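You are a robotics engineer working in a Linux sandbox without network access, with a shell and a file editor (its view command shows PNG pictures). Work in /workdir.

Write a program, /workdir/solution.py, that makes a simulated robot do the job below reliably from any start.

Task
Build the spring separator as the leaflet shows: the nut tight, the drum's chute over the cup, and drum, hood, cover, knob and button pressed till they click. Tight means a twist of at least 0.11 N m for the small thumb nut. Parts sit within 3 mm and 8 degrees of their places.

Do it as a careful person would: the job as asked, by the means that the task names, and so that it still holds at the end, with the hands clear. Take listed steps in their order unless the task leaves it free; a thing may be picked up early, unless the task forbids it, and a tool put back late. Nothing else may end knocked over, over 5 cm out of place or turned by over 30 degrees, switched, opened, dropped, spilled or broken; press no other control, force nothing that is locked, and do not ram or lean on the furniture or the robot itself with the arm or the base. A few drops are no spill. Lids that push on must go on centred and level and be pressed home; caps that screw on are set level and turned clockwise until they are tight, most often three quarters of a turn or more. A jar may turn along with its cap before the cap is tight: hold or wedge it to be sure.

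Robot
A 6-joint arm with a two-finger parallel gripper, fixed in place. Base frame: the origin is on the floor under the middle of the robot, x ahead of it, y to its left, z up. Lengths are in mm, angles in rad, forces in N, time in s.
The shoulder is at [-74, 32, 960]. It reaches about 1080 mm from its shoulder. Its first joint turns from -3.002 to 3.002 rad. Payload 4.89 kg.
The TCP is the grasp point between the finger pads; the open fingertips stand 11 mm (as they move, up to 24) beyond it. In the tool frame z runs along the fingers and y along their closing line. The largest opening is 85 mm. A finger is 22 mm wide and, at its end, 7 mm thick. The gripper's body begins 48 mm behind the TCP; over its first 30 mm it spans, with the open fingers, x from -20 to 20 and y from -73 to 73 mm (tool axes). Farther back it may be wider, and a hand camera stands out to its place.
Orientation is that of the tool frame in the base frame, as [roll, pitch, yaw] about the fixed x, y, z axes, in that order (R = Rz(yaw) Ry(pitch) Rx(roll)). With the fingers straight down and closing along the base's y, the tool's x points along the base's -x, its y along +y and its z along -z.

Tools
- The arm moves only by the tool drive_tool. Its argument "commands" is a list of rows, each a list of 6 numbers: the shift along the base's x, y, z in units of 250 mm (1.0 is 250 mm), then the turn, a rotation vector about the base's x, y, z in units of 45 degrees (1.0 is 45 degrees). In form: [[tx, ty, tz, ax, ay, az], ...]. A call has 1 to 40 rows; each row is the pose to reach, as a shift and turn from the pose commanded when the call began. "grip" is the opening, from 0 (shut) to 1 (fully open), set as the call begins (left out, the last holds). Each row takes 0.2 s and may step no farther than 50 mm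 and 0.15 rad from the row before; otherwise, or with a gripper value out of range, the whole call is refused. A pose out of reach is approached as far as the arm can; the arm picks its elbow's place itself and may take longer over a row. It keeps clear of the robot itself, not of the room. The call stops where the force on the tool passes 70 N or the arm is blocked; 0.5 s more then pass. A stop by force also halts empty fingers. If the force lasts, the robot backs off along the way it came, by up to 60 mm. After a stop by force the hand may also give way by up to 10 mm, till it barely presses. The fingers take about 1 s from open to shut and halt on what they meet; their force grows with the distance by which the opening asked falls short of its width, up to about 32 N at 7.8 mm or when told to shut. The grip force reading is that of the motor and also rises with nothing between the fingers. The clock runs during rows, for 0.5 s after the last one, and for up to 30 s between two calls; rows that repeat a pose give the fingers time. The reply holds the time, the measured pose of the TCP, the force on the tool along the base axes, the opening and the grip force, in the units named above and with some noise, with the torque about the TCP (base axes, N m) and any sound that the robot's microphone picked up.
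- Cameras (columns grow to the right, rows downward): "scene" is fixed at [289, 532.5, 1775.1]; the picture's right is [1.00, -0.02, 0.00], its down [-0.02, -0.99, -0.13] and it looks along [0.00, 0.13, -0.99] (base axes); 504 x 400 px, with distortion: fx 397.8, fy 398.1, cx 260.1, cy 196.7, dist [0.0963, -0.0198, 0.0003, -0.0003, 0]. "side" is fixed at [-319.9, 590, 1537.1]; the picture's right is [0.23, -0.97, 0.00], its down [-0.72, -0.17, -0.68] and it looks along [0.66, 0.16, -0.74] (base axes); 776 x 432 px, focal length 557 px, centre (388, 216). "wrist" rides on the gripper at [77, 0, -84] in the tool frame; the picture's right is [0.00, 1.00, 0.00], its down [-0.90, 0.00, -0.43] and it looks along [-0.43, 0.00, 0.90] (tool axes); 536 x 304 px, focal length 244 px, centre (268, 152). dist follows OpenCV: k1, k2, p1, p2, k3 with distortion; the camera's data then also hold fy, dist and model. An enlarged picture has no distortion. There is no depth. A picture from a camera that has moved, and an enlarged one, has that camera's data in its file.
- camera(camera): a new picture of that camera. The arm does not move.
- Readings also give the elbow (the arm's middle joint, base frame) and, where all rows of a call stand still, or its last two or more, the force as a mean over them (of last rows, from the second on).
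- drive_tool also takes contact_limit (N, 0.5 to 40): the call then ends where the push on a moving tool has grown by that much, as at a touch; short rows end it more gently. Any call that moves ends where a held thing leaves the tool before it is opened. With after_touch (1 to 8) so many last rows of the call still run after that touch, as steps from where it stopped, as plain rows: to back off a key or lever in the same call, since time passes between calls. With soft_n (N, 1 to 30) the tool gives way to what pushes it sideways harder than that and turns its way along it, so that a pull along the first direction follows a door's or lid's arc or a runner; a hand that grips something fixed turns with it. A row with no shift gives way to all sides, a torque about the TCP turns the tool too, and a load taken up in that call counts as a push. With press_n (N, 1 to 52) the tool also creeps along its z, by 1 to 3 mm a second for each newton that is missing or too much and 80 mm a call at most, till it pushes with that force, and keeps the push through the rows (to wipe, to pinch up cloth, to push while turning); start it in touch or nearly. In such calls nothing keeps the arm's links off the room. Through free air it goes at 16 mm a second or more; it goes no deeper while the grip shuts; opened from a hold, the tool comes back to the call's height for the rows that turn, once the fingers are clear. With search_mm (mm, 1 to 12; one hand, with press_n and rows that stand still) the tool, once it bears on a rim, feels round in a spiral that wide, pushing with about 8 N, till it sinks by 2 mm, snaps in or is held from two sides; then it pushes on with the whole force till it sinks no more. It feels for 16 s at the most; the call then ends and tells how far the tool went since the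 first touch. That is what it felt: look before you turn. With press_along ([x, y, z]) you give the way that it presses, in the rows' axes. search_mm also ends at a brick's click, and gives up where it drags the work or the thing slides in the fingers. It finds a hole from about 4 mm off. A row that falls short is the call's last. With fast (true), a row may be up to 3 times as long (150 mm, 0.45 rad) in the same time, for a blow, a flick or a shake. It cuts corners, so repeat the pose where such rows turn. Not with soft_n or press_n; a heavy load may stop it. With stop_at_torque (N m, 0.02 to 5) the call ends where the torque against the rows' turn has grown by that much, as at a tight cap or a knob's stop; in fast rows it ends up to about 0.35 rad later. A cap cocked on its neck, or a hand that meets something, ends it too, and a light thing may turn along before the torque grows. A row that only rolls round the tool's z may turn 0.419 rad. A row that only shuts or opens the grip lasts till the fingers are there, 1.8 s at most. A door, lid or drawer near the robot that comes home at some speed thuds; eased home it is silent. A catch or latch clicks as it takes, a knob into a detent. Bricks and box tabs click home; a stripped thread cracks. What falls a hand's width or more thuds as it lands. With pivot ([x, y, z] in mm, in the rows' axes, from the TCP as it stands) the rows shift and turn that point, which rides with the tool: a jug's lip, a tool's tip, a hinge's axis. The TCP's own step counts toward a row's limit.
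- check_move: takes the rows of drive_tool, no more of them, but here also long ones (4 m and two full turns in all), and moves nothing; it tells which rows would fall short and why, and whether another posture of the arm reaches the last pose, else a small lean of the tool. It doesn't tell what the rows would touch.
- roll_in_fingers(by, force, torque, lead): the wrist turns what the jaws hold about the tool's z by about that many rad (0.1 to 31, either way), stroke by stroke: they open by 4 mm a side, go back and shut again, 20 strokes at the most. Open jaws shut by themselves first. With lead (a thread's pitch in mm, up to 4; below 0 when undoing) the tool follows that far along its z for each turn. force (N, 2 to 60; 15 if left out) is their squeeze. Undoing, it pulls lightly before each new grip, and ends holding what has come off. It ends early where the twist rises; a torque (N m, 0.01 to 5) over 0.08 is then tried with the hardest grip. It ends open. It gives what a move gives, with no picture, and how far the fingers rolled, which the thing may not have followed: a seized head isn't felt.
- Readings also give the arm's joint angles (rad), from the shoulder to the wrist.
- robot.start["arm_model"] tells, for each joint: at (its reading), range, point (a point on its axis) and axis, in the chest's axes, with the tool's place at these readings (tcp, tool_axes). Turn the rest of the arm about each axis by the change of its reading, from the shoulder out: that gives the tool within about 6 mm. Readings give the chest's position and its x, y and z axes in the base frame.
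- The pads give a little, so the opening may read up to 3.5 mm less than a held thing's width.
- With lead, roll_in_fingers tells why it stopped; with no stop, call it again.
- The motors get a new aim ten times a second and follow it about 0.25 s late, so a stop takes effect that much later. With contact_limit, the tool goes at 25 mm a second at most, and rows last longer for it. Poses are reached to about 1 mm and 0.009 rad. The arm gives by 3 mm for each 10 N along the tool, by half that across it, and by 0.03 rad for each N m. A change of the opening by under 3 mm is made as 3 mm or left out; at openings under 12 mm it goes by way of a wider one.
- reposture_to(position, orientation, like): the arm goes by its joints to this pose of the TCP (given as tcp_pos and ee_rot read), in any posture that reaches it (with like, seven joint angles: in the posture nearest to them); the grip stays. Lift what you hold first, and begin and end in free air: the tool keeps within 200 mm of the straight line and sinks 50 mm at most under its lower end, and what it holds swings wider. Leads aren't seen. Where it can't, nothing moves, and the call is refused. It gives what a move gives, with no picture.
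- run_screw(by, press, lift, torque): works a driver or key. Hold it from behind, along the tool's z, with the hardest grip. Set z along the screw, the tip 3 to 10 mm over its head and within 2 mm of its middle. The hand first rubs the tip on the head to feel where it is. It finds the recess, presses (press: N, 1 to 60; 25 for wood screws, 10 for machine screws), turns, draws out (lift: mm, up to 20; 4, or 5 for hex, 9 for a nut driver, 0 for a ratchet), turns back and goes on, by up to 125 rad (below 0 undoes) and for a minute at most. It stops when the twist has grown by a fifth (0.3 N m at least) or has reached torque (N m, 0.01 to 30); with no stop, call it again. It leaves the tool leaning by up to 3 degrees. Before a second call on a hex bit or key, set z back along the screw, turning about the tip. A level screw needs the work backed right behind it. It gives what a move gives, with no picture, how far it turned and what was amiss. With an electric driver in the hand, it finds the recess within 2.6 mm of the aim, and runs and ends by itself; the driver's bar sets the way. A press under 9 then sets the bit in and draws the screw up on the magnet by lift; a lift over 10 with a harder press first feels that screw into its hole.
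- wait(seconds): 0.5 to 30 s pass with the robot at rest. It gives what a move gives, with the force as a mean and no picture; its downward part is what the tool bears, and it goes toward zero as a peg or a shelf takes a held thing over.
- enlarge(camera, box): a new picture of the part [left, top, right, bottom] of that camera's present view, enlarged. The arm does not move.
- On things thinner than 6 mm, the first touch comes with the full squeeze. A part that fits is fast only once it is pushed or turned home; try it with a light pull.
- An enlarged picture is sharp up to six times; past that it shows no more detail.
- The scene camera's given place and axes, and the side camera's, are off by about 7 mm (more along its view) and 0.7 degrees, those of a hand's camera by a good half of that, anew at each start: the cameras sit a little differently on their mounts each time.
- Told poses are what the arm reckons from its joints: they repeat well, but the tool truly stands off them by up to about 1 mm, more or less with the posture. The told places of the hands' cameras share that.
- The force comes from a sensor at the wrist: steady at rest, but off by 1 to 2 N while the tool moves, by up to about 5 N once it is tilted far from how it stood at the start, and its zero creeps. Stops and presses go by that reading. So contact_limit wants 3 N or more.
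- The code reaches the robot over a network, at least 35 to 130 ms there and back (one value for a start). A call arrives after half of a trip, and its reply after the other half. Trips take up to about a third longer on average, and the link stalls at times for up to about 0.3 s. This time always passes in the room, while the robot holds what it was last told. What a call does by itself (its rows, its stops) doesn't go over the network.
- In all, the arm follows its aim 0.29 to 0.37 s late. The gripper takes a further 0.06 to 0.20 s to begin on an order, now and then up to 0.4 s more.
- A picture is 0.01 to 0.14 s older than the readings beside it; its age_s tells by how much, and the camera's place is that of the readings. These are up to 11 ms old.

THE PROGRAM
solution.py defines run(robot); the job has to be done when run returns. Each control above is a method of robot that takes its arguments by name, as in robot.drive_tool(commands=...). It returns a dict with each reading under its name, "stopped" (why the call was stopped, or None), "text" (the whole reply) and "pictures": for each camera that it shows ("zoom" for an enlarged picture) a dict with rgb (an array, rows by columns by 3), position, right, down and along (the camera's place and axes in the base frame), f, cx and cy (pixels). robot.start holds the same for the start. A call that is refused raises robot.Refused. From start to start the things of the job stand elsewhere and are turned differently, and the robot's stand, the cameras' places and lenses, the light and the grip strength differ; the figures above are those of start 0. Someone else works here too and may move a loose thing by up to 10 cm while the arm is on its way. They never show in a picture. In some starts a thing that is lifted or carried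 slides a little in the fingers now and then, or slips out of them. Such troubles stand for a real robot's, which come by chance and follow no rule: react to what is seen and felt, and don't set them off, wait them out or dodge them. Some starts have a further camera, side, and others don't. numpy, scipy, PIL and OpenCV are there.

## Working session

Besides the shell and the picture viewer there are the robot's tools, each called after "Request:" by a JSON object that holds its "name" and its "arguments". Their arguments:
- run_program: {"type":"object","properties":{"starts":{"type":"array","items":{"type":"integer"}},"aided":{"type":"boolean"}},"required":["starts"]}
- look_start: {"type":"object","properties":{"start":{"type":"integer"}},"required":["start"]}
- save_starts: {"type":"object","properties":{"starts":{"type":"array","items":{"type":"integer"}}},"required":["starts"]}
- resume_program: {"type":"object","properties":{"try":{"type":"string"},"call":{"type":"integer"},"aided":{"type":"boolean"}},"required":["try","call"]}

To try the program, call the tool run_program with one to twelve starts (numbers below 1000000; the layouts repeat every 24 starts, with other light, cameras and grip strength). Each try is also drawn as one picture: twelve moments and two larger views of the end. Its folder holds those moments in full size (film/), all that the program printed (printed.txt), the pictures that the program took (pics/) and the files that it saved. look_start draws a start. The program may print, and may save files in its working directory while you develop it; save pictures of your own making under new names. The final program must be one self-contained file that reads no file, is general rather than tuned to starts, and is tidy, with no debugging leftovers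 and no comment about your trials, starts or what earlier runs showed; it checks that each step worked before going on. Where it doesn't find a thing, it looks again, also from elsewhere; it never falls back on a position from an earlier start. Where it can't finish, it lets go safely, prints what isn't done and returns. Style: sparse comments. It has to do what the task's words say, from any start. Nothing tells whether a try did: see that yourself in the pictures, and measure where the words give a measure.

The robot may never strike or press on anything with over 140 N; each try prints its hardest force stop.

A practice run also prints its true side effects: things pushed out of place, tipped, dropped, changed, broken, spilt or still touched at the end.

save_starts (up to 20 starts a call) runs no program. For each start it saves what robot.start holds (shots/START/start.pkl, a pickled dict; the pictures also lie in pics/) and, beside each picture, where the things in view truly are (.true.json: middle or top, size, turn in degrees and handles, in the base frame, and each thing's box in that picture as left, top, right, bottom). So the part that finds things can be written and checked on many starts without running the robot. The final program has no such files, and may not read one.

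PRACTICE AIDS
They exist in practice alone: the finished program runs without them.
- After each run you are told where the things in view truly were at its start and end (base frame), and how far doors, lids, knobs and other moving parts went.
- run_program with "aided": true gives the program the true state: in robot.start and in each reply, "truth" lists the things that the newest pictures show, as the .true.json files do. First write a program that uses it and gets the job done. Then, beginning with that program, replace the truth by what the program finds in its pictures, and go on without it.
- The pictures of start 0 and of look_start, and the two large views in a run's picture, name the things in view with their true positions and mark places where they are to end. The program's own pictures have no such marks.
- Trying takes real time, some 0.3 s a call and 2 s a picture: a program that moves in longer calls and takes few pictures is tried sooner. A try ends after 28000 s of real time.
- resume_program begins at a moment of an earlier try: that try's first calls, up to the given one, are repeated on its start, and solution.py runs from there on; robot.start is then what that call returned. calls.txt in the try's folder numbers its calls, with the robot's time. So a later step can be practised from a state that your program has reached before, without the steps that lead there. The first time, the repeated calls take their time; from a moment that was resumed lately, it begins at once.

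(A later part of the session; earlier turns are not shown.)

```bash
cd /workdir && cat src/a_geom.py src/b_vision.py
```

```text
"""Builds the spring separator: finds each part, fits its outline, places it and checks it."""
from functools import cached_property

import cv2
import numpy as np
from scipy.optimize import linear_sum_assignment
from scipy.spatial.transform import Rotation

X, Y, Z = np.eye(3)
PI = np.pi
ALL_WAYS = np.arange(36) * PI / 18


class Trouble(Exception):
    """A step did not work; it may be tried again."""


# ---------------------------------------------------------------- poses

def unit(v):
    return v / np.maximum(np.linalg.norm(v, axis=-1, keepdims=True), 1e-9)


def wrap(a, period=2 * PI):
    return (a + period / 2) % period - period / 2


def turn(v):
    return Rotation.from_rotvec(v).as_matrix()


def turn_between(a, b):
    axis = np.cross(a, b)
    return turn(unit(axis) * np.arctan2(np.linalg.norm(axis), a @ b))


def pose(p=(0, 0, 0), R=np.eye(3)):
    T = np.eye(4)
    T[:3, :3], T[:3, 3] = R, p
    return T


def inverse(T):
    return pose(-T[:3, :3].T @ T[:3, 3], T[:3, :3].T)


def apply(T, points):
    return np.asarray(points, float) @ T[:3, :3].T + T[:3, 3]


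def shifted(T, by):
    return pose(T[:3, 3] + by, T[:3, :3])


def spin_between(A, B):
    return Rotation.from_matrix(B[:3, :3] @ A[:3, :3].T).as_rotvec()


def between(A, B, share):
    return pose(A[:3, 3] + (B[:3, 3] - A[:3, 3]) * share, turn(spin_between(A, B) * share) @ A[:3, :3])


def apart(a, b):
    """The distance between two points as seen from above."""
    return np.linalg.norm(a[:2] - b[:2])


def spun(T, angles):
    """The pose turned about the vertical through its origin."""
    return [pose(T[:3, 3], turn(Z * a) @ T[:3, :3]) for a in angles]


def is_upright(T):
    return T[2, 2] > .9


def is_on_end(T):
    return abs(T[2, 2]) > .9


def heading(v):
    return np.arctan2(v[1], v[0])


def level(a):
    return np.array([np.cos(a), np.sin(a), 0.])


def angle(a, b):
    return np.arccos(np.clip(a @ b, -1, 1))


def tool_axes(yaw, tilt=0.):
    """The camera's side faces yaw; with tilt > 0 the fingers point that way too."""
    return turn(Z * yaw) @ np.diag([1., -1, -1]) @ turn(Y * tilt)


def reach_out(width):
    """How far the fingertips stand beyond the TCP."""
    return np.interp(width, [0, 22, 34, 44, 52, 60, 68, 76, 85],
                     [24.3, 24.6, 24.2, 23.2, 22, 20.4, 18.2, 15.4, 11.6])


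# ---------------------------------------------------------------- shapes (mm, origin under the middle)

def circle(r, z, x=0., y=0., n=48):
    a = np.arange(n) * 2 * PI / n
    return np.c_[x + r * np.cos(a), y + r * np.sin(a), np.full(n, float(z))]


def lathe(profile, x=0., y=0.):
    return np.vstack([circle(r, z, x, y) for r, z in profile])


def block(xs, ys, zs, bevel=0.):
    corners = np.array([[x, y, z] for x in xs for y in ys for z in zs], float)
    if not bevel:
        return corners
    inward = -np.sign(corners - corners.mean(0)) * bevel
    return np.vstack([corners + inward * k for k in [*(1 - np.eye(3)), np.full(3, .42)]])


def square(hx, hy, z, x=0., y=0.):
    return np.array([[x - hx, y - hy, z], [x + hx, y - hy, z], [x + hx, y + hy, z], [x - hx, y + hy, z]], float)


def wall(a, b, top):
    return np.array([[*a, .3], [*b, .3], [*b, top], [*a, top]])


class Shape:
    """Convex solids, whose outlines are seen, and edge loops with the side they face (None: outward)."""

    def __init__(self, solids, loops=(), clear=(), piled=False):
        self.solids, self.loops, self.clear, self.piled = solids, loops, clear, piled
        self.bodies = [*solids, *clear]
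        self.points = np.vstack(self.bodies)
        low, high = self.points.min(0), self.points.max(0)
        self.height = high[2]
        self.middle = Z * (low[2] + high[2]) / 2
        self.span = 2 * np.linalg.norm(self.points - self.middle, axis=1).max()

    def at(self, T):
        return [apply(T, body) for body in self.bodies]


SPINDLE, CUP_RING, HOLDER = (-62., 5.), (6.1, 5.1), (78.4, 18.15)
RUN_PIN, SPEED_PIN = (28.2, -43.), (78.4, -42.05)
WELLS = [(78.4, 1.85), (78.4, 34.45)]
DECK = 41.6


def on_deck(profile, at):
    return lathe([(r, DECK + z) for r, z in profile], *at)


PIN = [(3, 0), (3, 8.4), (2, 9.4)]
BASE = Shape(
    [block((-110, 110), (-60, 60), (1.5, DECK), 2.4),
     on_deck([(26.1, 0), (26.1, 4.7)], CUP_RING),
     block((61.55, 95.25), (-14.85, 51.15), (DECK, DECK + 13.3)),
     on_deck(PIN, RUN_PIN), on_deck(PIN, SPEED_PIN),
     on_deck([(6, 0), (6, 9.1), (5, 10.1)], SPINDLE),
     block((-64.95, -59.05), (2.05, 7.95), (DECK + 10, DECK + 23.6)),
     on_deck([(3, 23.6), (3, 34.7), (2, 35.7)], SPINDLE)],
    [(circle(23.2, DECK + 4.7, *CUP_RING), Z), (circle(2, DECK + 35.7, *SPINDLE), Z),
     *[(circle(2, DECK + 9.4, *pin), Z) for pin in (RUN_PIN, SPEED_PIN)],
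     *[(circle(14.25, DECK + 13.3, *well), Z) for well in WELLS]],
    piled=True)


def round_shape(profiles, tops=(), bottoms=()):
    return Shape([lathe(p) for p in profiles],
                 [(circle(r, z), Z) for r, z in tops] + [(circle(r, z), -Z) for r, z in bottoms])


CHUTE = apply(pose((32.3, 0, 60), turn(Y * .36)), block((0, 21.7), (-10.2, 10.2), (-8, 0)))
CORNERS = square(20.8, 36.8, 0)[:, :2]

SHAPES = {
    'disc': round_shape([[(25.5, 0), (25.5, 8.4), (23.85, 10)]], [(6.5, 10)], [(7, 0)]),
    'rotor': Shape([lathe([(21.9, 1), (21.9, 5)]), lathe([(8.35, 0), (8.35, 14.25)]),
                    block((-21.45, 21.45), (-1.92, 1.92), (5, 11)),
                    block((-1.92, 1.92), (-21.45, 21.45), (5, 11))],
                   [(square(3.6, 3.6, 14.25), Z), (circle(8.35, 14.25), Z), (square(3.6, 3.6, 0), -Z)]),
    'nut': round_shape([[(10.85, 4), (11.35, 4.5), (11.35, 13), (10.85, 14)], [(7.2, 0), (7.2, 4)]],
                       [(3.25, 14)], [(3.25, 0), (7, 0)]),
    'battery': Shape([lathe([(13.03, 0), (13.03, 46.9), (12.03, 48.1)]), lathe([(3.3, 48.1), (3.3, 50)])],
                     [(circle(12.03, 48.1), Z), (circle(13, 32.4), None), (circle(13, 46.6), None)]),
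    'button': round_shape([[(8.53, 0), (8.53, 13.1), (7, 14.6)]], [(7, 14.6)], [(3.2, 0)]),
    'knob': round_shape([[(11, 0), (11, 16.15), (9.52, 17.6)]], [(9.52, 17.6)], [(3.2, 0)]),
    'cover': Shape([block((-21, 21), (-37, 37), (0, 54), .8)],
                   [(square(20.6, 36.6, 54), Z), (square(20.6, 36.6, 0), -Z), (square(17.8, 33.8, 0), -Z),
                    *[(wall(a, b, 51), unit(np.r_[a + b, 0])) for a, b in zip(CORNERS, np.roll(CORNERS, 1, 0))]]),
    'cup': round_shape([[(22.33, .5), (22.33, 35.5), (21.4, 36)]], [(19.3, 36)]),
    'drum': Shape([CHUTE], [(circle(r, z), side) for r in (26.33, 29.52) for z, side in ((0, -Z), (72, Z))],
                  [lathe([(29.52, 0), (29.52, 72)])]),
    'ring': round_shape([[(29.55, 8), (29.55, 17.1), (28.55, 18.1)], [(24.6, 0), (25.6, 1), (25.6, 8)]],
                        [(20.45, 18.1)], [(20.45, 0)]),
    'hood': round_shape([[(29.5, 8), (29.5, 19.05), (28.5, 20.05)], [(18.8, 0), (19.8, 1), (19.8, 8)]],
                        [(11.63, 20.05)], [(11.65, 0), (19, 0)]),
    'hopper': round_shape([[(15.8, 12), (25.15, 27.3), (25.15, 36.6)], [(11.1, 0), (11.1, 12)]],
                          [(22, 36.6), (25.15, 36.6)], [(8, 0), (11, 0)]),
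}
SHAPES['base'] = BASE


def strayed(A, B):
    """How far two poses of the base differ at its corners, as seen from above."""
    return max(apart(a, b) for a, b in zip(*(apply(T, square(110, 60, 0)) for T in (A, B))))


def kind_of(name):
    return name.split()[-1]


def shape_of(name):
    return SHAPES[kind_of(name)]


def pad(width, side):
    a = np.linspace(0, PI / 2, 6)
    tip = reach_out(width)
    edge = [(k * (6.15 + 4.75 * np.cos(b)), tip - 4.75 * (1 - np.sin(b))) for k in (-1, 1) for b in a]
    edge += [(10.9, tip - 38), (-10.9, tip - 38)]
    return np.array([(x, side * (width / 2 + y), z) for x, z in edge for y in (0, 6.55)])


def finger_back(width, side):
    tip, half = reach_out(width), width / 2
    return np.vstack([block((-9, 9), (side * (half + 6), side * (half + 14)), (tip - 30, tip - 5)),
                      block((-18, 18), (side * half, side * (half + 32)), (tip - 60, tip - 42))])


# ---------------------------------------------------------------- pictures and outline fitting

WOOD = np.float32([.235, -.24, 0])


class View:
    """One picture with its camera's pose (columns: right, down, along)."""

    def __init__(self, picture, T=None):
        self.rgb = np.ascontiguousarray(picture['rgb'])
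        self.f = picture['f']
        self.centre = np.array([picture['cx'], picture['cy']]) - .5
        self.size = np.array(self.rgb.shape[1::-1])
        axes = np.stack([picture[k] for k in ('right', 'down', 'along')], 1)
        self.told = pose(picture['position'], Rotation.from_matrix(axes).as_matrix())
        self.T = self.told if T is None else T
        if np.any(picture.get('dist', 0)):
            K = np.array([[self.f, 0, self.centre[0]], [0, picture.get('fy', self.f), self.centre[1]], [0, 0, 1]])
            plain = K.copy()
            plain[1, 1] = self.f
            self.rgb = cv2.undistort(self.rgb, K, np.asarray(picture['dist'], float), None, plain)
        lab = cv2.cvtColor(self.rgb.astype(np.float32) / 255, cv2.COLOR_RGB2Lab)
        self.lab = cv2.GaussianBlur(lab * np.float32([1, 1.4, 1.4]), (0, 0), .8)
        self.hand = []
        self.blurs, self.paints = {}, {}

    @property
    def eye(self):
        return self.T[:3, 3]

    @cached_property
    def tint(self):
        """Per pixel: red against green, blue against green, and lightness; balanced on the table's wood."""
        r, g, b = np.moveaxis(np.log(cv2.GaussianBlur(np.float32(self.rgb), (0, 0), .8) + 8), -1, 0)
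        tint = np.stack([r - g, b - g, (r + g + b) / 3], -1)
        some = tint[::4, ::4].reshape(-1, 3)
        wood = np.float32([.28, -.27, np.median(some[:, 2])])
        for within in (.16, .11, .07, .05):
            near = np.linalg.norm(some[:, :2] - wood[:2], axis=1) < within
            if near.mean() > .04:
                wood = np.median(some[near], 0)
        return tint - wood + WOOD

    @cached_property
    def colours(self):
        """Hue (degrees), saturation and lightness."""
        u, v, light = np.moveaxis(self.tint, -1, 0)
        return np.degrees(np.arctan2(v, u)), np.hypot(u, v), light

    def blurred(self, by):
        if by not in self.blurs:
            self.blurs[by] = cv2.GaussianBlur(self.lab, (0, 0), by)
        return self.blurs[by]

    def mask(self, solids, grow=0):
        """The pixels that the solids cover."""
        mask = np.zeros(self.rgb.shape[:2], np.uint8)
        for solid in solids:
            uv = np.clip(self.project(solid), -2e4, 2e4)
            cv2.fillConvexPoly(mask, np.int32(np.round(uv[hull_order(uv)])), 1)
        return cv2.dilate(mask, np.ones((2 * grow + 1,) * 2)) > 0

    def project(self, points):
        q = (points - self.eye) @ self.T[:3, :3]
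        return q[..., :2] / np.maximum(q[..., 2:], 1.) * self.f + self.centre

    def scale(self, point):
        return self.f / max((point - self.eye) @ self.T[:3, 2], 1.)

    def holds(self, uv, border=3):
        u, v = uv[..., 0], uv[..., 1]
        return (u > border) & (v > border) & (u < self.size[0] - 1 - border) & (v < self.size[1] - 1 - border)

    def pull(self, points, normals):
        """How far each point moves along its normal in the picture, per mm in the room."""
        q = (points - self.eye) @ self.T[:3, :3]
        g = np.c_[normals, -(normals * q[:, :2]).sum(1) / q[:, 2]] * (self.f / q[:, 2:])
        return g @ self.T[:3, :3].T

    def contrast(self, uv, normals, reach, step=.5):
        """The edge strength along each normal, from -reach to reach px."""
        s = np.arange(-reach - 1, reach + 1 + step / 2, step)
        along = np.c_[-normals[:, 1], normals[:, 0]]
        at = uv[:, None] + normals[:, None] * s[None, :, None]
        colour = sum(sample(self.lab, at + k * along[:, None]) for k in (-1.5, 0, 1.5)) / 3
        n = int(round(1 / step))
        return s[n:-n], np.linalg.norm(colour[:, 2 * n:] - colour[:, :-2 * n], axis=2) / 2


def sample(image, uv):
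    uv = np.float32(uv)
    flat = uv if uv.ndim == 3 else uv[None]
    out = cv2.remap(image, flat[..., 0], flat[..., 1], cv2.INTER_LINEAR, borderMode=cv2.BORDER_REPLICATE)
    return out if uv.ndim == 3 else out[0]


def hull_order(uv):
    return cv2.convexHull(np.float32(uv), returnPoints=False)[:, 0]


def depth_in(hull, uv):
    """How far inside a convex polygon the points lie, in px."""
    side = unit(np.roll(hull, -1, 0) - hull)
    return (side[:, 0] * (uv[:, 1:] - hull[:, 1]) - side[:, 1] * (uv[:, :1] - hull[:, 0])).min(1)


def trace(view, points, step):
    """Evenly spaced samples along a closed line: their places in the room and normals in the picture."""
    uv = view.project(points)
    side = np.roll(uv, -1, 0) - uv
    length = np.maximum(np.linalg.norm(side, axis=1), 1e-6)
    ends = np.r_[0, np.cumsum(length)]
    s = np.arange(step / 2, ends[-1], max(step, ends[-1] / 160))
    i = np.searchsorted(ends, s, 'right') - 1
    t = ((s - ends[i]) / length[i])[:, None]
    return points[i] * (1 - t) + np.roll(points, -1, 0)[i] * t, side[i, ::-1] * [1, -1] / length[i, None]


def outline(view, shape, T, blockers=(), step=4.):
    """The shape's edges that the view should show."""
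    rims = [s[hull_order(view.project(s))] for s in shape.at(T)]
    hulls = [view.project(r) for r in rims[:len(shape.solids)]]
    points, normals = [], []
    for i, rim in enumerate(rims):
        p, n = trace(view, rim, step)
        uv, keep = view.project(p), np.ones(len(p), bool)
        for j, hull in enumerate(hulls):
            if j != i and not (shape.piled and j == 0):
                keep &= depth_in(hull, uv) < -1
        points.append(p[keep])
        normals.append(n[keep])
    for loop, side in shape.loops:
        loop = apply(T, loop)
        p, n = trace(view, loop, step)
        facing = unit(p - loop.mean(0)) if side is None else T[:3, :3] @ side
        keep = (unit(view.eye - p) * facing).sum(1) > .15
        points.append(p[keep])
        normals.append(n[keep])
    points, normals = np.vstack(points), np.vstack(normals)
    uv = view.project(points)
    keep = view.holds(uv)
    for solid in [*blockers, *view.hand]:
        seen = view.project(solid)
        keep &= (depth_in(seen[hull_order(seen)], uv) < -2.5) | (points[:, 2] > solid[:, 2].max())
    return points[keep], normals[keep]


def find_edges(view, points, normals, reach):
    """Per sample, the offset in px of the clearest edge nearby, and its strength."""
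    s, g = view.contrast(view.project(points), normals, reach + 1)
    peak = (g[:, 1:-1] >= g[:, :-2]) & (g[:, 1:-1] > g[:, 2:])
    worth = peak * np.sqrt(g[:, 1:-1]) * np.exp(-(s[1:-1] / reach) ** 2)
    j, i = worth.argmax(1) + 1, np.arange(len(points))
    a, b, c = g[i, j - 1], g[i, j], g[i, j + 1]
    fine = np.clip(.5 * (a - c) / np.minimum(a - 2 * b + c, -1e-6), -1, 1)
    return s[j] + fine * .5, b * (worth.max(1) > 0)


def edge_terms(view, shape, T, blockers, reach):
    points, normals = outline(view, shape, T, blockers)
    if len(points) < 8:
        return np.zeros((0, 3)), np.zeros((0, 3)), np.zeros(0), np.zeros(0)
    offset, strength = find_edges(view, points, normals, reach)
    weight = (strength > .7) / (1 + (offset / max(reach / 3, .7)) ** 2)
    return points, view.pull(points, normals), offset, weight


def borne_out(view, shape, T, blockers=(), within=1.6):
    """For each of the shape's edge samples, how strongly the picture shows it."""
    points, normals = outline(view, shape, T, blockers)
    if len(points) < 10:
        return np.zeros(10)
    offset, strength = find_edges(view, points, normals, 2 * within + 1)
    return strength * (abs(offset) < within)


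def support(view, shape, T, blockers=(), within=1.6):
    return float(np.mean(borne_out(view, shape, T, blockers, within) > .7))


def slide_search(view, shape, T, ways, span, blockers=(), step=None):
    """The shift along two ways, within span mm, that lays the outline on the strongest edges."""
    scale = view.scale(T[:3, 3])
    step = step or max(1.5 / scale, span / 25)
    coarse = max(1., round(step * scale / .75) / 2)
    points, normals = outline(view, shape, T, blockers, 4 * coarse)
    if len(points) < 10:
        return T, 0.
    grid = np.arange(-span, span + step / 2, step)
    shifts = np.stack(np.meshgrid(grid, grid), -1).reshape(-1, 2) @ np.array(ways)
    q = np.float32((points - view.eye) @ view.T[:3, :3]) + np.float32(shifts @ view.T[:3, :3])[:, None]
    at = q[..., :2] * (view.f / np.maximum(q[..., 2:], 1)) + np.float32(view.centre)
    lab, across = view.blurred(.7 * coarse), np.float32(normals * coarse)
    change = sample(lab, at + across) - sample(lab, at - across)
    g = np.sqrt(np.einsum('ijk,ijk->ij', change, change))
    score = (g / (g + 6) * view.holds(at)).mean(1)
    best = score.argmax()
    return shifted(T, shifts[best]), float(score[best])


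def refine(views, shape, T, spread, frame=np.eye(3), blockers=(), reaches=(8, 5, 3, 2, 2)):
    """Fits a pose. spread: how far it may move (mm) and turn (rad) along the frame's axes."""
    spread = np.asarray(spread, float)
    moved = np.zeros(6)
    for reach in reaches:
        pivot = apply(T, shape.middle)
        A, b = np.eye(6), -moved
        for view in views:
            points, g, offset, weight = edge_terms(view, shape, T, blockers, reach)
            J = np.c_[g @ frame, np.cross(points - pivot, g) @ frame] * spread
            weight = weight * .15
            A, b = A + J.T @ (J * weight[:, None]), b + J.T @ (offset * weight)
        step = np.linalg.solve(A, b)
        moved += step
        step = step * spread
        T = pose(pivot + frame @ step[:3], turn(frame @ step[3:])) @ pose(-pivot) @ T
    return T


def locate_base(view, T, span, hidden=(), lift=15):
    """Fits the base to one view, from a guess that may be off by span mm, lift mm in height and a few degrees."""
    found = [slide_search(view, BASE, S, [X, Y], span, hidden) for S in spun(T, np.radians([0, -2, 2, -4, 4]))]
    T = max(found, key=lambda pair: pair[1])[0]
    return refine([view], BASE, T, [8, 8, lift, 0, 0, .05], blockers=hidden, reaches=(12, 10, 8, 5, 3))


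def mount_step(mount, base, sightings):
    """One step of the joint fit of camera mount and base. sightings: (view, on the base?, edge terms)."""
    prior = np.array([4, 4, 4, .008, .008, .008, 20, 20, 20, .1])
    off = inverse(Arm.MOUNT) @ mount
    A = np.diag(prior ** -2.)
    b = -np.r_[off[:3, 3], Rotation.from_matrix(off[:3, :3]).as_rotvec(), np.zeros(4)] / prior ** 2
    for view, on_base, (points, g, offset, weight) in sightings:
        R = view.T[:3, :3]
        J = np.c_[-g @ R, -np.cross(points - view.eye, g) @ R,
                  g * on_base, np.cross(points - base[:3, 3], g)[:, 2] * on_base]
        weight = weight * .15
        A, b = A + J.T @ (J * weight[:, None]), b + J.T @ (offset * weight)
    step = np.linalg.solve(A, b)
    mount = mount @ pose(step[:3], turn(step[3:6]))
    for view, _, _ in sightings:
        view.T = view.tool @ mount
    return mount, pose(base[:3, 3] + step[6:9], turn(Z * step[9]) @ base[:3, :3])


def point_terms(view, points, uv):
    """Like edge_terms, for points whose places in the picture are known."""
    twice = np.repeat(points, 2, 0)
    g = view.pull(twice, np.tile(np.eye(2), (len(points), 1)))
    return twice, g, (uv - view.project(points)).ravel(), np.ones(len(twice))


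def fit_mount(views, tips, base):
    """Fits the hand camera's mount and the base's pose together. tips: a view of the open fingers."""
    mount, body, marks = Arm.MOUNT, BASE.solids[0], []
    for view in views:
        view.T = view.tool @ mount
        base = locate_base(view, base, 30)
        marks.append(view.project(apply(base, body)))
    for reach in (0, 0, 6, 4, 3):
        mount, base = mount_step(mount, base, [
            (view, 1, edge_terms(view, BASE, base, (), reach) if reach else point_terms(view, apply(base, body), uv))
            for view, uv in zip(views, marks)])
    # Rolling the hand tells all but the camera's height, which the fingertips give.
    pads = Shape([pad(tips.width, side) for side in (-1, 1)])
    tips.hand = [apply(tips.tool, block(*span)) for side in (-1, 1) for span in
                 [((-12, 12), (side * 49.7, side * 70), (-30, 6)), ((-20, 20), (side * 40, side * 70), (-50, -16))]]
    tips.T = tips.tool @ mount
    axes = tips.tool[:3, :3]
    found = [slide_search(tips, pads, shifted(tips.tool, axes[:, 1] * y), [axes[:, 2], axes[:, 0] / 12], 14, step=.4)
             for y in (-.6, 0, .6)]
    seen = refine([tips], pads, max(found, key=lambda pair: pair[1])[0], [1, 1, 2, 0, 0, .004], axes, reaches=(4, 3, 2, 2))
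    quality, corners = support(tips, pads, seen), pads.points[::8]
    marks = tips.project(apply(seen, corners))
    for reach in (6, 3, 2):
        mount, base = mount_step(mount, base, [(tips, 0, point_terms(tips, apply(tips.tool, corners), marks))] + [
            (view, 1, edge_terms(view, BASE, base, (), reach)) for view in views])
    return mount, base, min(quality, *(support(view, BASE, base) for view in views))
```

```bash
cd /workdir && cat src/c_arm.py src/d_room.py src/e_find.py
```

```text
# ---------------------------------------------------------------- the arm

class Kinematics:
    """Closed-form kinematics of the arm in its elbow-up posture."""

    def __init__(self, start):
        model = start['arm_model']
        used = [0, 1, 3, 4, 5, 6]
        point = np.array(model['point'])[used]
        axis = np.array(model['axis'])[used]
        self.range = np.array(model['range'])[used]
        self.origin = point[0] + np.array(start['chest position'])

        def across(a, b):
            return np.linalg.norm(np.cross(b - a, axis[1]))
        self.upper, self.fore = across(point[1], point[2]), across(point[2], point[3])
        self.side = (point[4] - point[0]) @ axis[1]
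        self.fore_side = (point[3] - point[0]) @ axis[1]
        self.link = abs((point[5] - point[4]) @ axis[4])
        self.hand = abs((np.array(model['tcp']) - point[4]) @ axis[5])

    def joints(self, T):
        """Joint angles for poses, and the reach that is left over (mm; below 0: out of reach)."""
        x, z = T[..., :3, 0], T[..., :3, 2]
        wrist = T[..., :3, 3] - self.hand * z - self.origin
        far = np.maximum(np.hypot(wrist[..., 0], wrist[..., 1]), self.side + 1)
        q1 = np.arctan2(wrist[..., 1], wrist[..., 0]) - np.arcsin(self.side / far)
        out = np.stack([np.cos(q1), np.sin(q1), 0 * q1], -1)
        left = np.cross(Z, out)
        u = unit(np.cross(z, left))
        end = wrist - self.link * u
        r, h = (end * out).sum(-1), end[..., 2]
        d = np.hypot(r, h)
        q3 = np.arccos(np.clip((d * d - self.upper ** 2 - self.fore ** 2) / (2 * self.upper * self.fore), -1, 1))
        q2 = np.arctan2(r, h) - np.arctan2(self.fore * np.sin(q3), self.upper + self.fore * np.cos(q3))
        q4 = q2 + q3 + np.arctan2(u[..., 2], (u * out).sum(-1))
        q5 = np.arccos(np.clip((z * left).sum(-1), -1, 1))
        q6 = np.arctan2((x * np.cross(u, z)).sum(-1), -(x * u).sum(-1))
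        q = np.stack([q1, q2, q3, q4, q5, q6], -1)
        within = np.all((q > self.range[:, 0] + .06) & (q < self.range[:, 1] - .06), -1) & (np.sin(q5) > .35)
        spare = self.upper + self.fore - d
        return q, np.where(within | (spare < 2), spare, -50.)

    def chain(self, q):
        """The tool's pose and the centres of elbow and wrist joints."""
        out = level(q[0])
        left = np.cross(Z, out)
        pitch = q[3] - q[1] - q[2]
        u = out * np.cos(pitch) + Z * np.sin(pitch)
        elbow = self.origin + self.fore_side * left + self.upper * (out * np.sin(q[1]) + Z * np.cos(q[1]))
        first = elbow + self.fore * (out * np.sin(q[1] + q[2]) + Z * np.cos(q[1] + q[2]))
        second = first + (self.side - self.fore_side) * left
        third = second + self.link * u
        z = left * np.cos(q[4]) + np.cross(left, u) * np.sin(q[4])
        x = -u * np.cos(q[5]) + np.cross(u, z) * np.sin(q[5])
        return pose(third + self.hand * z, np.stack([x, np.cross(z, x), z], 1)), (elbow, first, second, third)

    def balls(self, T):
        """Balls (x, y, z, radius) that cover forearm and wrist."""
        _, (elbow, first, second, third) = self.chain(self.joints(T)[0])
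        left, u = unit(second - first), unit(third - second)
        centres = [elbow + (first - elbow) * t for t in np.linspace(0, 1, 8)]
        centres += [first - 25 * left, (first + second) / 2, second, second - 25 * u, (second + third) / 2, third]
        return np.c_[centres, np.full(len(centres), 54.)]


def hand_balls(width):
    """Balls (x, y, z, radius) that cover fingers, gripper and camera, in the tool frame."""
    tip, half = reach_out(width), width / 2
    balls = []
    for s in (-1, 1):
        balls += [(x, s * (half + 3.3), tip - d, 3.5) for x in (-7.5, -2.5, 2.5, 7.5) for d in (3.5, 9, 15, 22, 29, 35)]
        balls += [(x, s * (half + 9.5), tip - d, 5) for x in (-4, 4) for d in (10, 17, 24, 32)]
        knuckle = np.array([0, s * (half + 21), tip - 50])
        top = np.array([0, s * np.interp(width, [0, 44, 85], [54, 61, 63]), np.interp(width, [0, 85], [-65, -88])])
        balls += [(*(knuckle + (top - knuckle) * t + X * x), 12) for t in (0, .33, .67, 1) for x in (-6, 6)]
        balls += [(x, s * (half + 7), tip - 48, 9) for x in (-11, 0, 11)]
        balls += [(0, s * 22, -76, 25)]
    balls += [(0, 0, -z, 42) for z in (112, 135, 160, 185, 210)]
    balls += [(-40, 0, -z, 21) for z in (98, 112)] + [(84, 0, -100, 24), (55, 0, -113, 14)]
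    return np.array(balls)


def placed_balls(T, balls):
    return np.c_[apply(T, balls[:, :3]), balls[:, 3]]


class Arm:
    """Moves the tool and keeps track of the commanded pose."""
    MOUNT = pose((77.2, 0, -84.45), turn(-Y * np.radians(25.5)) @ turn(Z * PI / 2))

    def __init__(self, robot):
        self.robot = robot
        self.kin = Kinematics(robot.start)
        self.reading = robot.start
        self.aim, self.calm = self.tool, 1
        self.sounds = ''
        self.mount = self.MOUNT
        told = View(robot.start['pictures']['wrist']).told
        self.offsets = [(told @ inverse(self.MOUNT))[:3, 3] - self.tool[:3, 3]]
        self.lens = {name: View(picture) for name, picture in robot.start['pictures'].items()}

    @property
    def tool(self):
        return pose(self.reading['tcp_pos'], Rotation.from_euler('xyz', self.reading['ee_rot']).as_matrix())

    @property
    def width(self):
        return self.reading['gripper_width']

    @property
    def force(self):
        return np.array(self.reading.get('mean force', self.reading['contact_force']))

    def note(self, reading):
        self.reading = reading
        self.sounds += ' '.join(line for line in reading['text'].splitlines() if line.startswith('heard'))
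        return reading['stopped']

    def follow(self, poses, **options):
        """Drives through the poses; returns why it stopped, or None."""
        while poses:
            start, rows = self.aim, []
            for T in poses[:40]:
                spin = spin_between(start, T)
                if rows and np.linalg.norm(spin) > 2.6:
                    break
                rows.append([float(v) for v in np.r_[(T[:3, 3] - start[:3, 3]) / 250, spin / (PI / 4)]])
            try:
                stopped = self.note(self.robot.drive_tool(commands=rows, **options))
            except self.robot.Refused as refusal:
                raise Trouble(refusal) from None
            aim, poses = poses[len(rows) - 1], poses[len(rows):]
            miss = np.linalg.norm(self.tool[:3, 3] - aim[:3, 3])
            # Rows count from the commanded pose, which can only be told from where the tool stands.
            self.calm = 0 if stopped or miss > 1.6 or 'press_n' in options else self.calm + 1
            self.aim = between(aim, self.tool, max(1 / max(self.calm, 1), .2))
            if stopped or (miss > (9 if poses else 20) and 'press_n' not in options):
                return stopped or 'the arm fell short'
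        return None

    def press(self, force, rows=4, **options):
        return self.follow([self.aim] * rows, press_n=force, press_along=[0., 0., -1.], **options)

    def roll(self, **options):
        stopped = self.note(self.robot.roll_in_fingers(**options))
        self.aim, self.calm = self.tool, 0
        return stopped

    def line(self, T, step=40., start=None):
        start = self.aim if start is None else start
        steps = np.linalg.norm(T[:3, 3] - start[:3, 3]) / step, np.linalg.norm(spin_between(start, T)) / .13, 1
        n = int(np.ceil(max(steps)))
        return [between(start, T, k / n) for k in range(1, n + 1)]

    def swing(self, start, T):
        """Poses along the straight way in joint space."""
        q0, q1 = self.kin.joints(start)[0], self.kin.joints(T)[0]
        fine = [self.kin.chain(q0 + (q1 - q0) * t)[0] for t in np.linspace(0, 1, 200)]
        poses, last = [], start
        for now, then in zip(fine[1:], fine[2:]):
            spin = np.arccos(np.clip((np.trace(then[:3, :3] @ last[:3, :3].T) - 1) / 2, -1, 1))
            if np.linalg.norm(then[:3, 3] - last[:3, 3]) > 40 or spin > .135:
                poses.append(now)
                last = now
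        return poses + [T]

    def go(self, T, step=40., settle=1, **options):
        return self.follow(self.line(T, step) + [T] * settle, **options)

    def grip(self, width):
        return self.follow([self.aim], grip=float(np.clip(width / 85, 0, 1)))

    def pause(self, seconds=.5):
        self.note(self.robot.wait(seconds=seconds))

    def bulk(self):
        """Solids that cover the arm and the hand as they stand."""
        balls = np.vstack([self.kin.balls(self.tool), placed_balls(self.tool, hand_balls(self.width))[::3]])
        return [ball[:3] + unit(block(*[(-1, 0, 1)] * 3)) * (ball[3] + 20) for ball in balls]

    def look(self, points=None, camera='wrist', margin=1.25):
        """A picture, enlarged to frame the points."""
        lens = self.lens[camera]
        if camera == 'wrist':
            lens.T = self.tool @ self.mount
        box = None
        if points is not None:
            points = np.asarray(points, float).reshape(-1, 3)
            uv = np.clip(lens.project(points), 0, lens.size)
            low, high = uv.min(0), uv.max(0)
            share = max(((high - low) * margin / lens.size).max(), lens.scale(points.mean(0)) / 4.5)
            half = lens.size / 2 * np.clip(share, 1 / 6, 1)
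            middle = np.clip((low + high) / 2, half, lens.size - half)
            box = [float(v) for v in np.clip(np.r_[middle - half, middle + half], 0, np.tile(lens.size, 2))]
        reply = self.robot.enlarge(camera=camera, box=box) if box else self.robot.camera(camera=camera)
        view = View(next(iter(reply['pictures'].values())))
        if camera != 'wrist':
            view.T = lens.T @ inverse(lens.told) @ view.told
            return view
        view.tool = view.told @ inverse(self.MOUNT)
        if len(self.offsets) < 5:
            self.offsets.append(view.tool[:3, 3] - self.tool[:3, 3])
        view.tool = shifted(view.tool, -np.mean(self.offsets, 0))
        view.T = view.tool @ self.mount
        view.width = self.width
        view.hand = [apply(view.tool, solid(self.width, side)) for solid in (pad, finger_back) for side in (-1, 1)]
        return view


# ---------------------------------------------------------------- what is in the way

def prisms(shape, T):
    """Upright prisms (side normals, offsets, top) that hold the shape's solids."""
    flat = T[:3, 0] if abs(T[2, 2]) > .7 else T[:3, 2]
    normals = np.array([level(heading(flat) + k * PI / 8)[:2] for k in range(16)])
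    return [(normals, (s[:, :2] @ normals.T).max(0), s[:, 2].max()) for s in shape.at(T)]


class Chart:
    """A grid over the table."""

    def __init__(self, middle, half, cell):
        self.low, self.cell = np.asarray(middle[:2]) - half, cell
        axis = np.arange(0, 2 * half, cell)
        self.xy = np.stack(np.meshgrid(axis, axis), -1) + self.low

    def points(self, z):
        return np.concatenate([self.xy, np.full(self.xy.shape[:2] + (1,), z)], -1)

    def index(self, points):
        return (np.asarray(points)[..., :2] - self.low) / self.cell

    def read(self, image, points):
        at = np.clip(np.round(self.index(points)).astype(int), 0, len(self.xy) - 1)
        return image[at[..., 1], at[..., 0]]


class Room:
    """The table, the base, the parts, the leaflet and other people's things."""
    CLUTTER_TOP, LEAFLET_SLOPE = 50., np.radians(62)

    def __init__(self):
        self.table = self.base = None
        self.loose = {}
        self.built = {}
        self.chart = self.clutter = self.leaflet = None

    def things(self, skip=None):
        yield BASE, self.base
        for name, T in self.built.items():
            if name != skip:
                yield shape_of(name), self.base @ T
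        for name, T in self.loose.items():
            if name != skip:
                yield shape_of(name), T

    def bodies(self):
        return [body for shape, T in self.things() for body in shape.at(T)]

    def on_base(self, base, skip=None):
        """The solids of the built parts, for this pose of the base."""
        return [body for name, T in self.built.items() if name != skip for body in shape_of(name).at(base @ T)]

    def is_over_base(self, point):
        return bool(np.all(abs(apply(inverse(self.base), point)[:2]) < [110, 60]))

    def hiding(self, view, name, T):
        """The solids that may stand between the camera and a part."""
        points = apply(T, shape_of(name).points)
        middle, near = apply(T, shape_of(name).middle), []

        def away(solid, origin):
            return np.linalg.norm((solid - origin)[..., :2], axis=-1)
        for shape, P in self.things(name):
            for solid in (apply(P, s) for s in shape.solids):
                inside = away(solid, middle).max() < away(points, middle).max() + 1
                if not inside and away(solid, view.eye).min() < away(middle, view.eye):
                    near.append(solid)
        return near

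    def gaps(self, balls, skip=None):
        """For sets of balls (..., n, 4), the least gaps: to known things, to their sides, and to foreign things."""
        xy, z, r = balls[..., :2], balls[..., 2], balls[..., 3]
        lowest = (z - r).min()
        under = (z - r - self.table).min(-1)
        beside = np.full(under.shape, 99.)
        for shape, T in self.things(skip):
            for normals, offsets, top in prisms(shape, T):
                if top > lowest - 30:
                    out, over = (xy @ normals.T - offsets).max(-1), z - top
                    gap = np.where((out > 0) & (over > 0), np.hypot(out, over), np.maximum(out, over)) - r
                    under = np.minimum(under, gap.min(-1))
                    beside = np.minimum(beside, np.where(out > -r, gap, 99).min(-1))
        if self.chart is None:
            return under, beside, np.full(under.shape, 99.)
        height = z - self.table
        low = np.hypot(self.chart.read(self.clutter, xy), np.maximum(height - self.CLUTTER_TOP, 0))
        tall = height * np.cos(self.LEAFLET_SLOPE) + self.chart.read(self.leaflet, xy) * np.sin(self.LEAFLET_SLOPE)
        return under, beside, (np.minimum(low, tall) - r).min(-1)


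# ---------------------------------------------------------------- finding things

# Ranges of hue, saturation and lightness.
ANY = (-999, 999)
YELLOW, GREEN = ((-100, -62), (.42, 9), ANY), ((-170, -115), (.25, 9), ANY)
PAINTS = {
    'base': [((138, 180), (.14, .55), (-.7, .7))],
    'disc': [(ANY, (0, .13), (.2, 9))],
    'rotor': [YELLOW],
    'nut': [YELLOW, ((-125, -62), (.1, 9), (.4, 9))],
    'battery': [(ANY, (0, .2), ANY), GREEN],
    'button': [((-24, 16), (.45, 9), ANY)],
    'knob': [(ANY, (0, .26), (-9, -.1)), (ANY, (0, .15), (-9, .3))],
    'cover': [(ANY, (0, .16), (-.6, .6))],
    'cup': [((78, 150), (.22, 9), ANY)],
    'drum': [(ANY, (0, .25), (-.4, .5))],
    'ring': [((-62, -25), (.5, 9), ANY), ((-62, -25), (.42, 9), (.1, 9))],
    'hood': [GREEN],
    'hopper': [(ANY, (0, .13), (-.25, 9))],
}
GLARING = ('disc', 'nut', 'battery', 'hopper')
UPSIDE_DOWN, ON_SIDE = turn(X * PI), turn(Y * PI / 2)


def painted(view, kind):
    if kind not in view.paints:
        view.paints[kind] = np.any([np.all([(c >= low) & (c <= high) for c, (low, high) in zip(view.colours, paint)], 0)
                                    for paint in PAINTS[kind]], 0)
        if kind in GLARING:
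            view.paints[kind] |= view.rgb[..., :2].min(-1) > 243
    return view.paints[kind]


def stances(kind, fallen):
    """The ways in which a part may rest, each with the headings (degrees) worth telling apart."""
    all_round = np.arange(0, 360, 12)
    own = {'rotor': np.arange(0, 90, 10), 'cover': all_round[:15], 'drum': all_round}.get(kind, [0])
    found = [(np.eye(3), own)]
    if kind == 'drum':
        found += [(turn(Y * .39) @ turn(X * side * PI / 2), all_round) for side in (1, -1)]
    elif kind == 'cover':
        found += [(ON_SIDE, all_round), (ON_SIDE @ turn(Z * PI / 2), all_round)]
    elif fallen and kind in ('nut', 'battery', 'button', 'knob', 'cup', 'hopper'):
        found += [(turn(Y * 1.1) if kind == 'hopper' else ON_SIDE, all_round)]
    return found + [(UPSIDE_DOWN, own)] * fallen


def resting(shape, R, xy, floor):
    """The pose with these axes in which the shape's middle is over xy and it touches the floor."""
    return pose(np.r_[xy[:2] - (R @ shape.middle)[:2], floor - (shape.points @ R[2]).min()], R)


def seen_from_above(view, chart, z, mask, hidden):
    """A mask of the view laid out on the chart at height z, and where it is known."""
    uv = view.project(chart.points(z))
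    known = view.holds(uv) & (sample(np.float32(~view.mask([*hidden, *view.hand])), uv) > .5)
    return sample(np.float32(mask), uv) * known, np.float32(known)


def disc_kernel(radius):
    n = int(np.ceil(radius))
    return np.float32(np.hypot(*np.mgrid[-n:n + 1, -n:n + 1]) <= radius)


def stands_out(paint, known, cell, hole, radius):
    """For each cell, how much more paint a ring about it holds than the band around that ring."""
    n = int((radius * 1.3 + 10) / cell)
    far = np.hypot(*np.mgrid[-n:n + 1, -n:n + 1]) * cell
    ring, band = [np.float32(mask / mask.sum())
                  for mask in ((far >= hole) & (far <= radius), (far > radius) & (far <= radius * 1.3 + 10))]
    return cv2.filter2D(paint, -1, ring - band) * (cv2.filter2D(known, -1, ring) > .8)


def blobs(view, kind, chart, floor, hidden, count):
    """Places where a patch of the part's paint and size is seen."""
    shape = SHAPES[kind]
    radius = 36. if kind in ('cover', 'drum') else shape.points[:, 0].max() + 1
    paint, known = seen_from_above(view, chart, floor + min(shape.height * .7, 35), painted(view, kind), hidden)
    worth = stands_out(paint, known, chart.cell, 0, radius)
    if kind == 'drum':
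        worth = np.maximum(worth, .7 * stands_out(paint, known, chart.cell, 25, 31))
    places = []
    while len(places) < count and worth.max() > (.3 if kind in ('cover', 'drum') else .2):
        places.append(chart.xy.reshape(-1, 2)[worth.argmax()])
        worth[np.linalg.norm(chart.xy - places[-1], axis=2) < radius * 1.3 + 6] = 0
    return places


def paint_share(view, kind, T, hidden):
    """How well the outline is filled with the part's paint, and how little else lies around it."""
    bodies = SHAPES[kind].at(T)
    top = apply(T, SHAPES[kind].points)[:, 2].max()
    clear = ~view.mask([solid for solid in [*hidden, *view.hand] if solid[:, 2].max() > top])
    rim = max(int(2 * view.scale(T[:3, 3])), 1)
    inside, around = view.mask(bodies) & clear, view.mask(bodies, 3 * rim) & ~view.mask(bodies, rim) & clear
    if kind == 'drum':
        inside &= ~np.all([view.mask([apply(T, circle(26, z))]) for z in (0, 72)], 0)
    paint = painted(view, kind)
    filled = paint[inside].sum() / (inside.sum() + 1) / {'ring': .35, 'drum': .55}.get(kind, .7)
    return min(filled, 1) * (1 - paint[around].sum() / (around.sum() + 1))


def best_fit(view, kind, poses, hidden):
    """The pose that the picture speaks for most, and before it how well the part is seen there."""
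    fits = []
    for T in poses:
        shown = np.clip((borne_out(view, SHAPES[kind], T, hidden) - .5) / 1.5, 0, 1)
        bias = -.08 * (T[2, 2] < (-.9 if kind in ('cover', 'drum') else .9))
        if kind == 'drum':
            chute = view.tint[view.mask([apply(T, CHUTE)]), 2]
            bias += .3 * (np.sum(chute < -.35) / (len(chute) + 1) - .7)
        fits.append(((shown - .5 + bias).sum(), shown.mean(), T))
    _, share, T = max(fits, key=lambda fit: fit[0])
    return share * paint_share(view, kind, T, hidden), T


def settle(view, kind, T, hidden, span=4):
    """Fits a resting part whose pose is known to within span mm and a few degrees."""
    shape = SHAPES[kind]
    middle = apply(T, shape.middle)
    turning = kind in ('rotor', 'cover', 'drum') or not is_on_end(T)
    tries = [pose(middle, turn(Z * a)) @ pose(-middle) @ T for a in np.radians([0, -3, 3, -6, 6] if turning else [0])]
    T = max((slide_search(view, shape, S, [X, Y], span, hidden) for S in tries), key=lambda found: found[1])[0]
    reaches = np.maximum(np.array([1.5, 1, .6, .5]) * view.scale(middle), 2).round()
    return refine([view], shape, T, [2, 2, 1, 0, 0, .1 * turning], blockers=hidden, reaches=reaches)


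def identify(view, kind, xy, floor, hidden, fallen, span):
    """Fits the part near xy in each of its stances; returns how well the best one fits, and its pose."""
    shape, fits = SHAPES[kind], []
    step = max(1.5 / view.scale(np.r_[xy[:2], floor]), span / 9)
    for R, headings in stances(kind, fallen):
        found = [slide_search(view, shape, resting(shape, turn(Z * a) @ R, xy, floor), [X, Y], span, hidden, step)
                 for a in np.radians(headings)]
        fits += [settle(view, kind, T, hidden) for T, _ in sorted(found, key=lambda pair: -pair[1])[:4]]
    fit, T = best_fit(view, kind, fits, hidden)
    if kind == 'drum' and fallen and not is_on_end(T):
        rolled = [T @ end @ S for end in (pose(), pose(Z * 72, UPSIDE_DOWN)) for S in spun(pose(), ALL_WAYS)]
        return best_fit(view, kind, [S for S in rolled if S[2, 0] > -.4], hidden)
    return fit, T


def best_view(views, point):
    return min(views, key=lambda view: abs(view.project(point) / view.size - .5).max())


def is_seen_at(views, kind, T):
    view = best_view(views, T[:3, 3])
    return best_fit(view, kind, [settle(view, kind, T, ())], ())[0] > .5


def sightings(views, kind, chart, floor, hidden=(), fallen=False):
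    """All (fit, pose) for one kind of part, the best first."""
    found, tried = [], []
    for xy in [xy for view in views for xy in blobs(view, kind, chart, floor, hidden, 6)]:
        if all(np.linalg.norm(xy - other) > 10 for other in tried):
            tried.append(xy)
            view = best_view(views, np.r_[xy, floor + 20])
            found.append(identify(view, kind, xy, floor, hidden, fallen, 16 if fallen or kind == 'drum' else 10))
    return sorted(found, key=lambda fit: -fit[0])


def base_patch(view, floor):
    """How well a patch of the base's paint and size is seen, and its pose up to a half turn."""
    ahead = view.T[:3, 2]
    chart = Chart(view.eye + ahead * (floor - view.eye[2]) / ahead[2], .8 * (view.eye[2] - floor) + 150, 6)
    paint, known = seen_from_above(view, chart, floor + DECK, painted(view, 'base'), ())
    cells, found = np.stack(np.mgrid[-27:28, -27:28][::-1], -1) * chart.cell, []
    for a in np.radians(np.arange(0, 180, 5)):
        outside = (abs(cells @ turn(Z * a)[:2, :2]) - [110, 60]).max(-1)
        inner = np.float32(np.clip(.5 - outside / chart.cell, 0, 1))
        worth = cv2.filter2D(paint - .3 * known, -1, inner) - cv2.filter2D(paint, -1, (outside < 24) * (1 - inner))
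        where = chart.xy.reshape(-1, 2)[worth.argmax()]
        found.append((worth.max() / inner.sum(), pose(np.r_[where, floor], turn(Z * a))))
    return max(found, key=lambda fit: fit[0])


def spot_base(view, floors, lift=0):
    """The base's pose anywhere in the view, or None."""
    worth, T = max((base_patch(view, floor) for floor in floors), key=lambda fit: fit[0])
    if worth < .2:
        return None
    fits = [locate_base(view, S, 12, lift=lift) for S in spun(T, [0, PI])]
    return max(fits, key=lambda S: np.minimum(borne_out(view, BASE, S, within=1), 4).mean())


def share_out(found, middle):
    """Gives each name its own place among its sightings, so that they fit best together."""
    places, offers = [], {}
    for row, (name, fits) in enumerate(found.items()):
        for fit, T in fits:
            xy = apply(T, shape_of(name).middle)[:2]
            column = next((i for i, other in enumerate(places) if np.linalg.norm(xy - other) < 20), len(places))
            places += [xy] * (column == len(places))
            worth = fit - max(np.linalg.norm(xy - middle[:2]) - 250, 0) / 400
            if worth > offers.get((row, column), [.25])[0]:
                offers[row, column] = worth, name, T
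    table = np.zeros((len(found), len(places)))
    for cell, (worth, _, _) in offers.items():
        table[cell] = worth
    return dict(offers[cell][1:] for cell in zip(*linear_sum_assignment(table, maximize=True)) if cell in offers)


def bare(view):
    """Where the table's wood, or the tape on it, is seen."""
    u, v, light = np.moveaxis(view.tint - WOOD, -1, 0)
    wood = (abs(u) < .11) & (abs(v) < .13) & (light > -.7) & (light < .4)
    return wood | ((u > -.26) & (u < 0) & (abs(v) < .14) & (light > .1))


def map_table(views, chart, floor, known, unseen):
    """Distances (mm) to the nearest foreign thing, and to the foot of the nearest leaflet (below 0 behind it)."""
    def distance(mask):
        return cv2.distanceTransform(np.uint8(~mask), cv2.DIST_L2, 5).clip(0, 999) * chart.cell

    def morph(mask, how, radius):
        return cv2.morphologyEx(np.uint8(mask), how, np.uint8(disc_kernel(radius / chart.cell))) > 0
    free, seen = np.sum([seen_from_above(view, chart, floor, bare(view) | view.mask(known, 4), unseen)
                         for view in views], 0)
    taken = morph(free <= .5 * seen, cv2.MORPH_OPEN, 3.6)
    top = np.zeros(taken.shape, np.uint8)
    inner = np.argwhere(distance(taken) > 20)[:, ::-1]
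    if len(inner):
        cv2.fillConvexPoly(top, cv2.convexHull(np.int32(inner)), 1)
    big = morph(morph(taken & (seen > 0), cv2.MORPH_CLOSE, 8), cv2.MORPH_OPEN, 16)
    count, labels = cv2.connectedComponents(np.uint8(big))
    area, on_top = (np.bincount(labels.ravel(), share.ravel(), count) * chart.cell ** 2 for share in (big, big * top))
    tall = ((area > 8000) & (on_top > 1000))[labels]
    return distance(taken), distance(tall) - distance(~tall)
```

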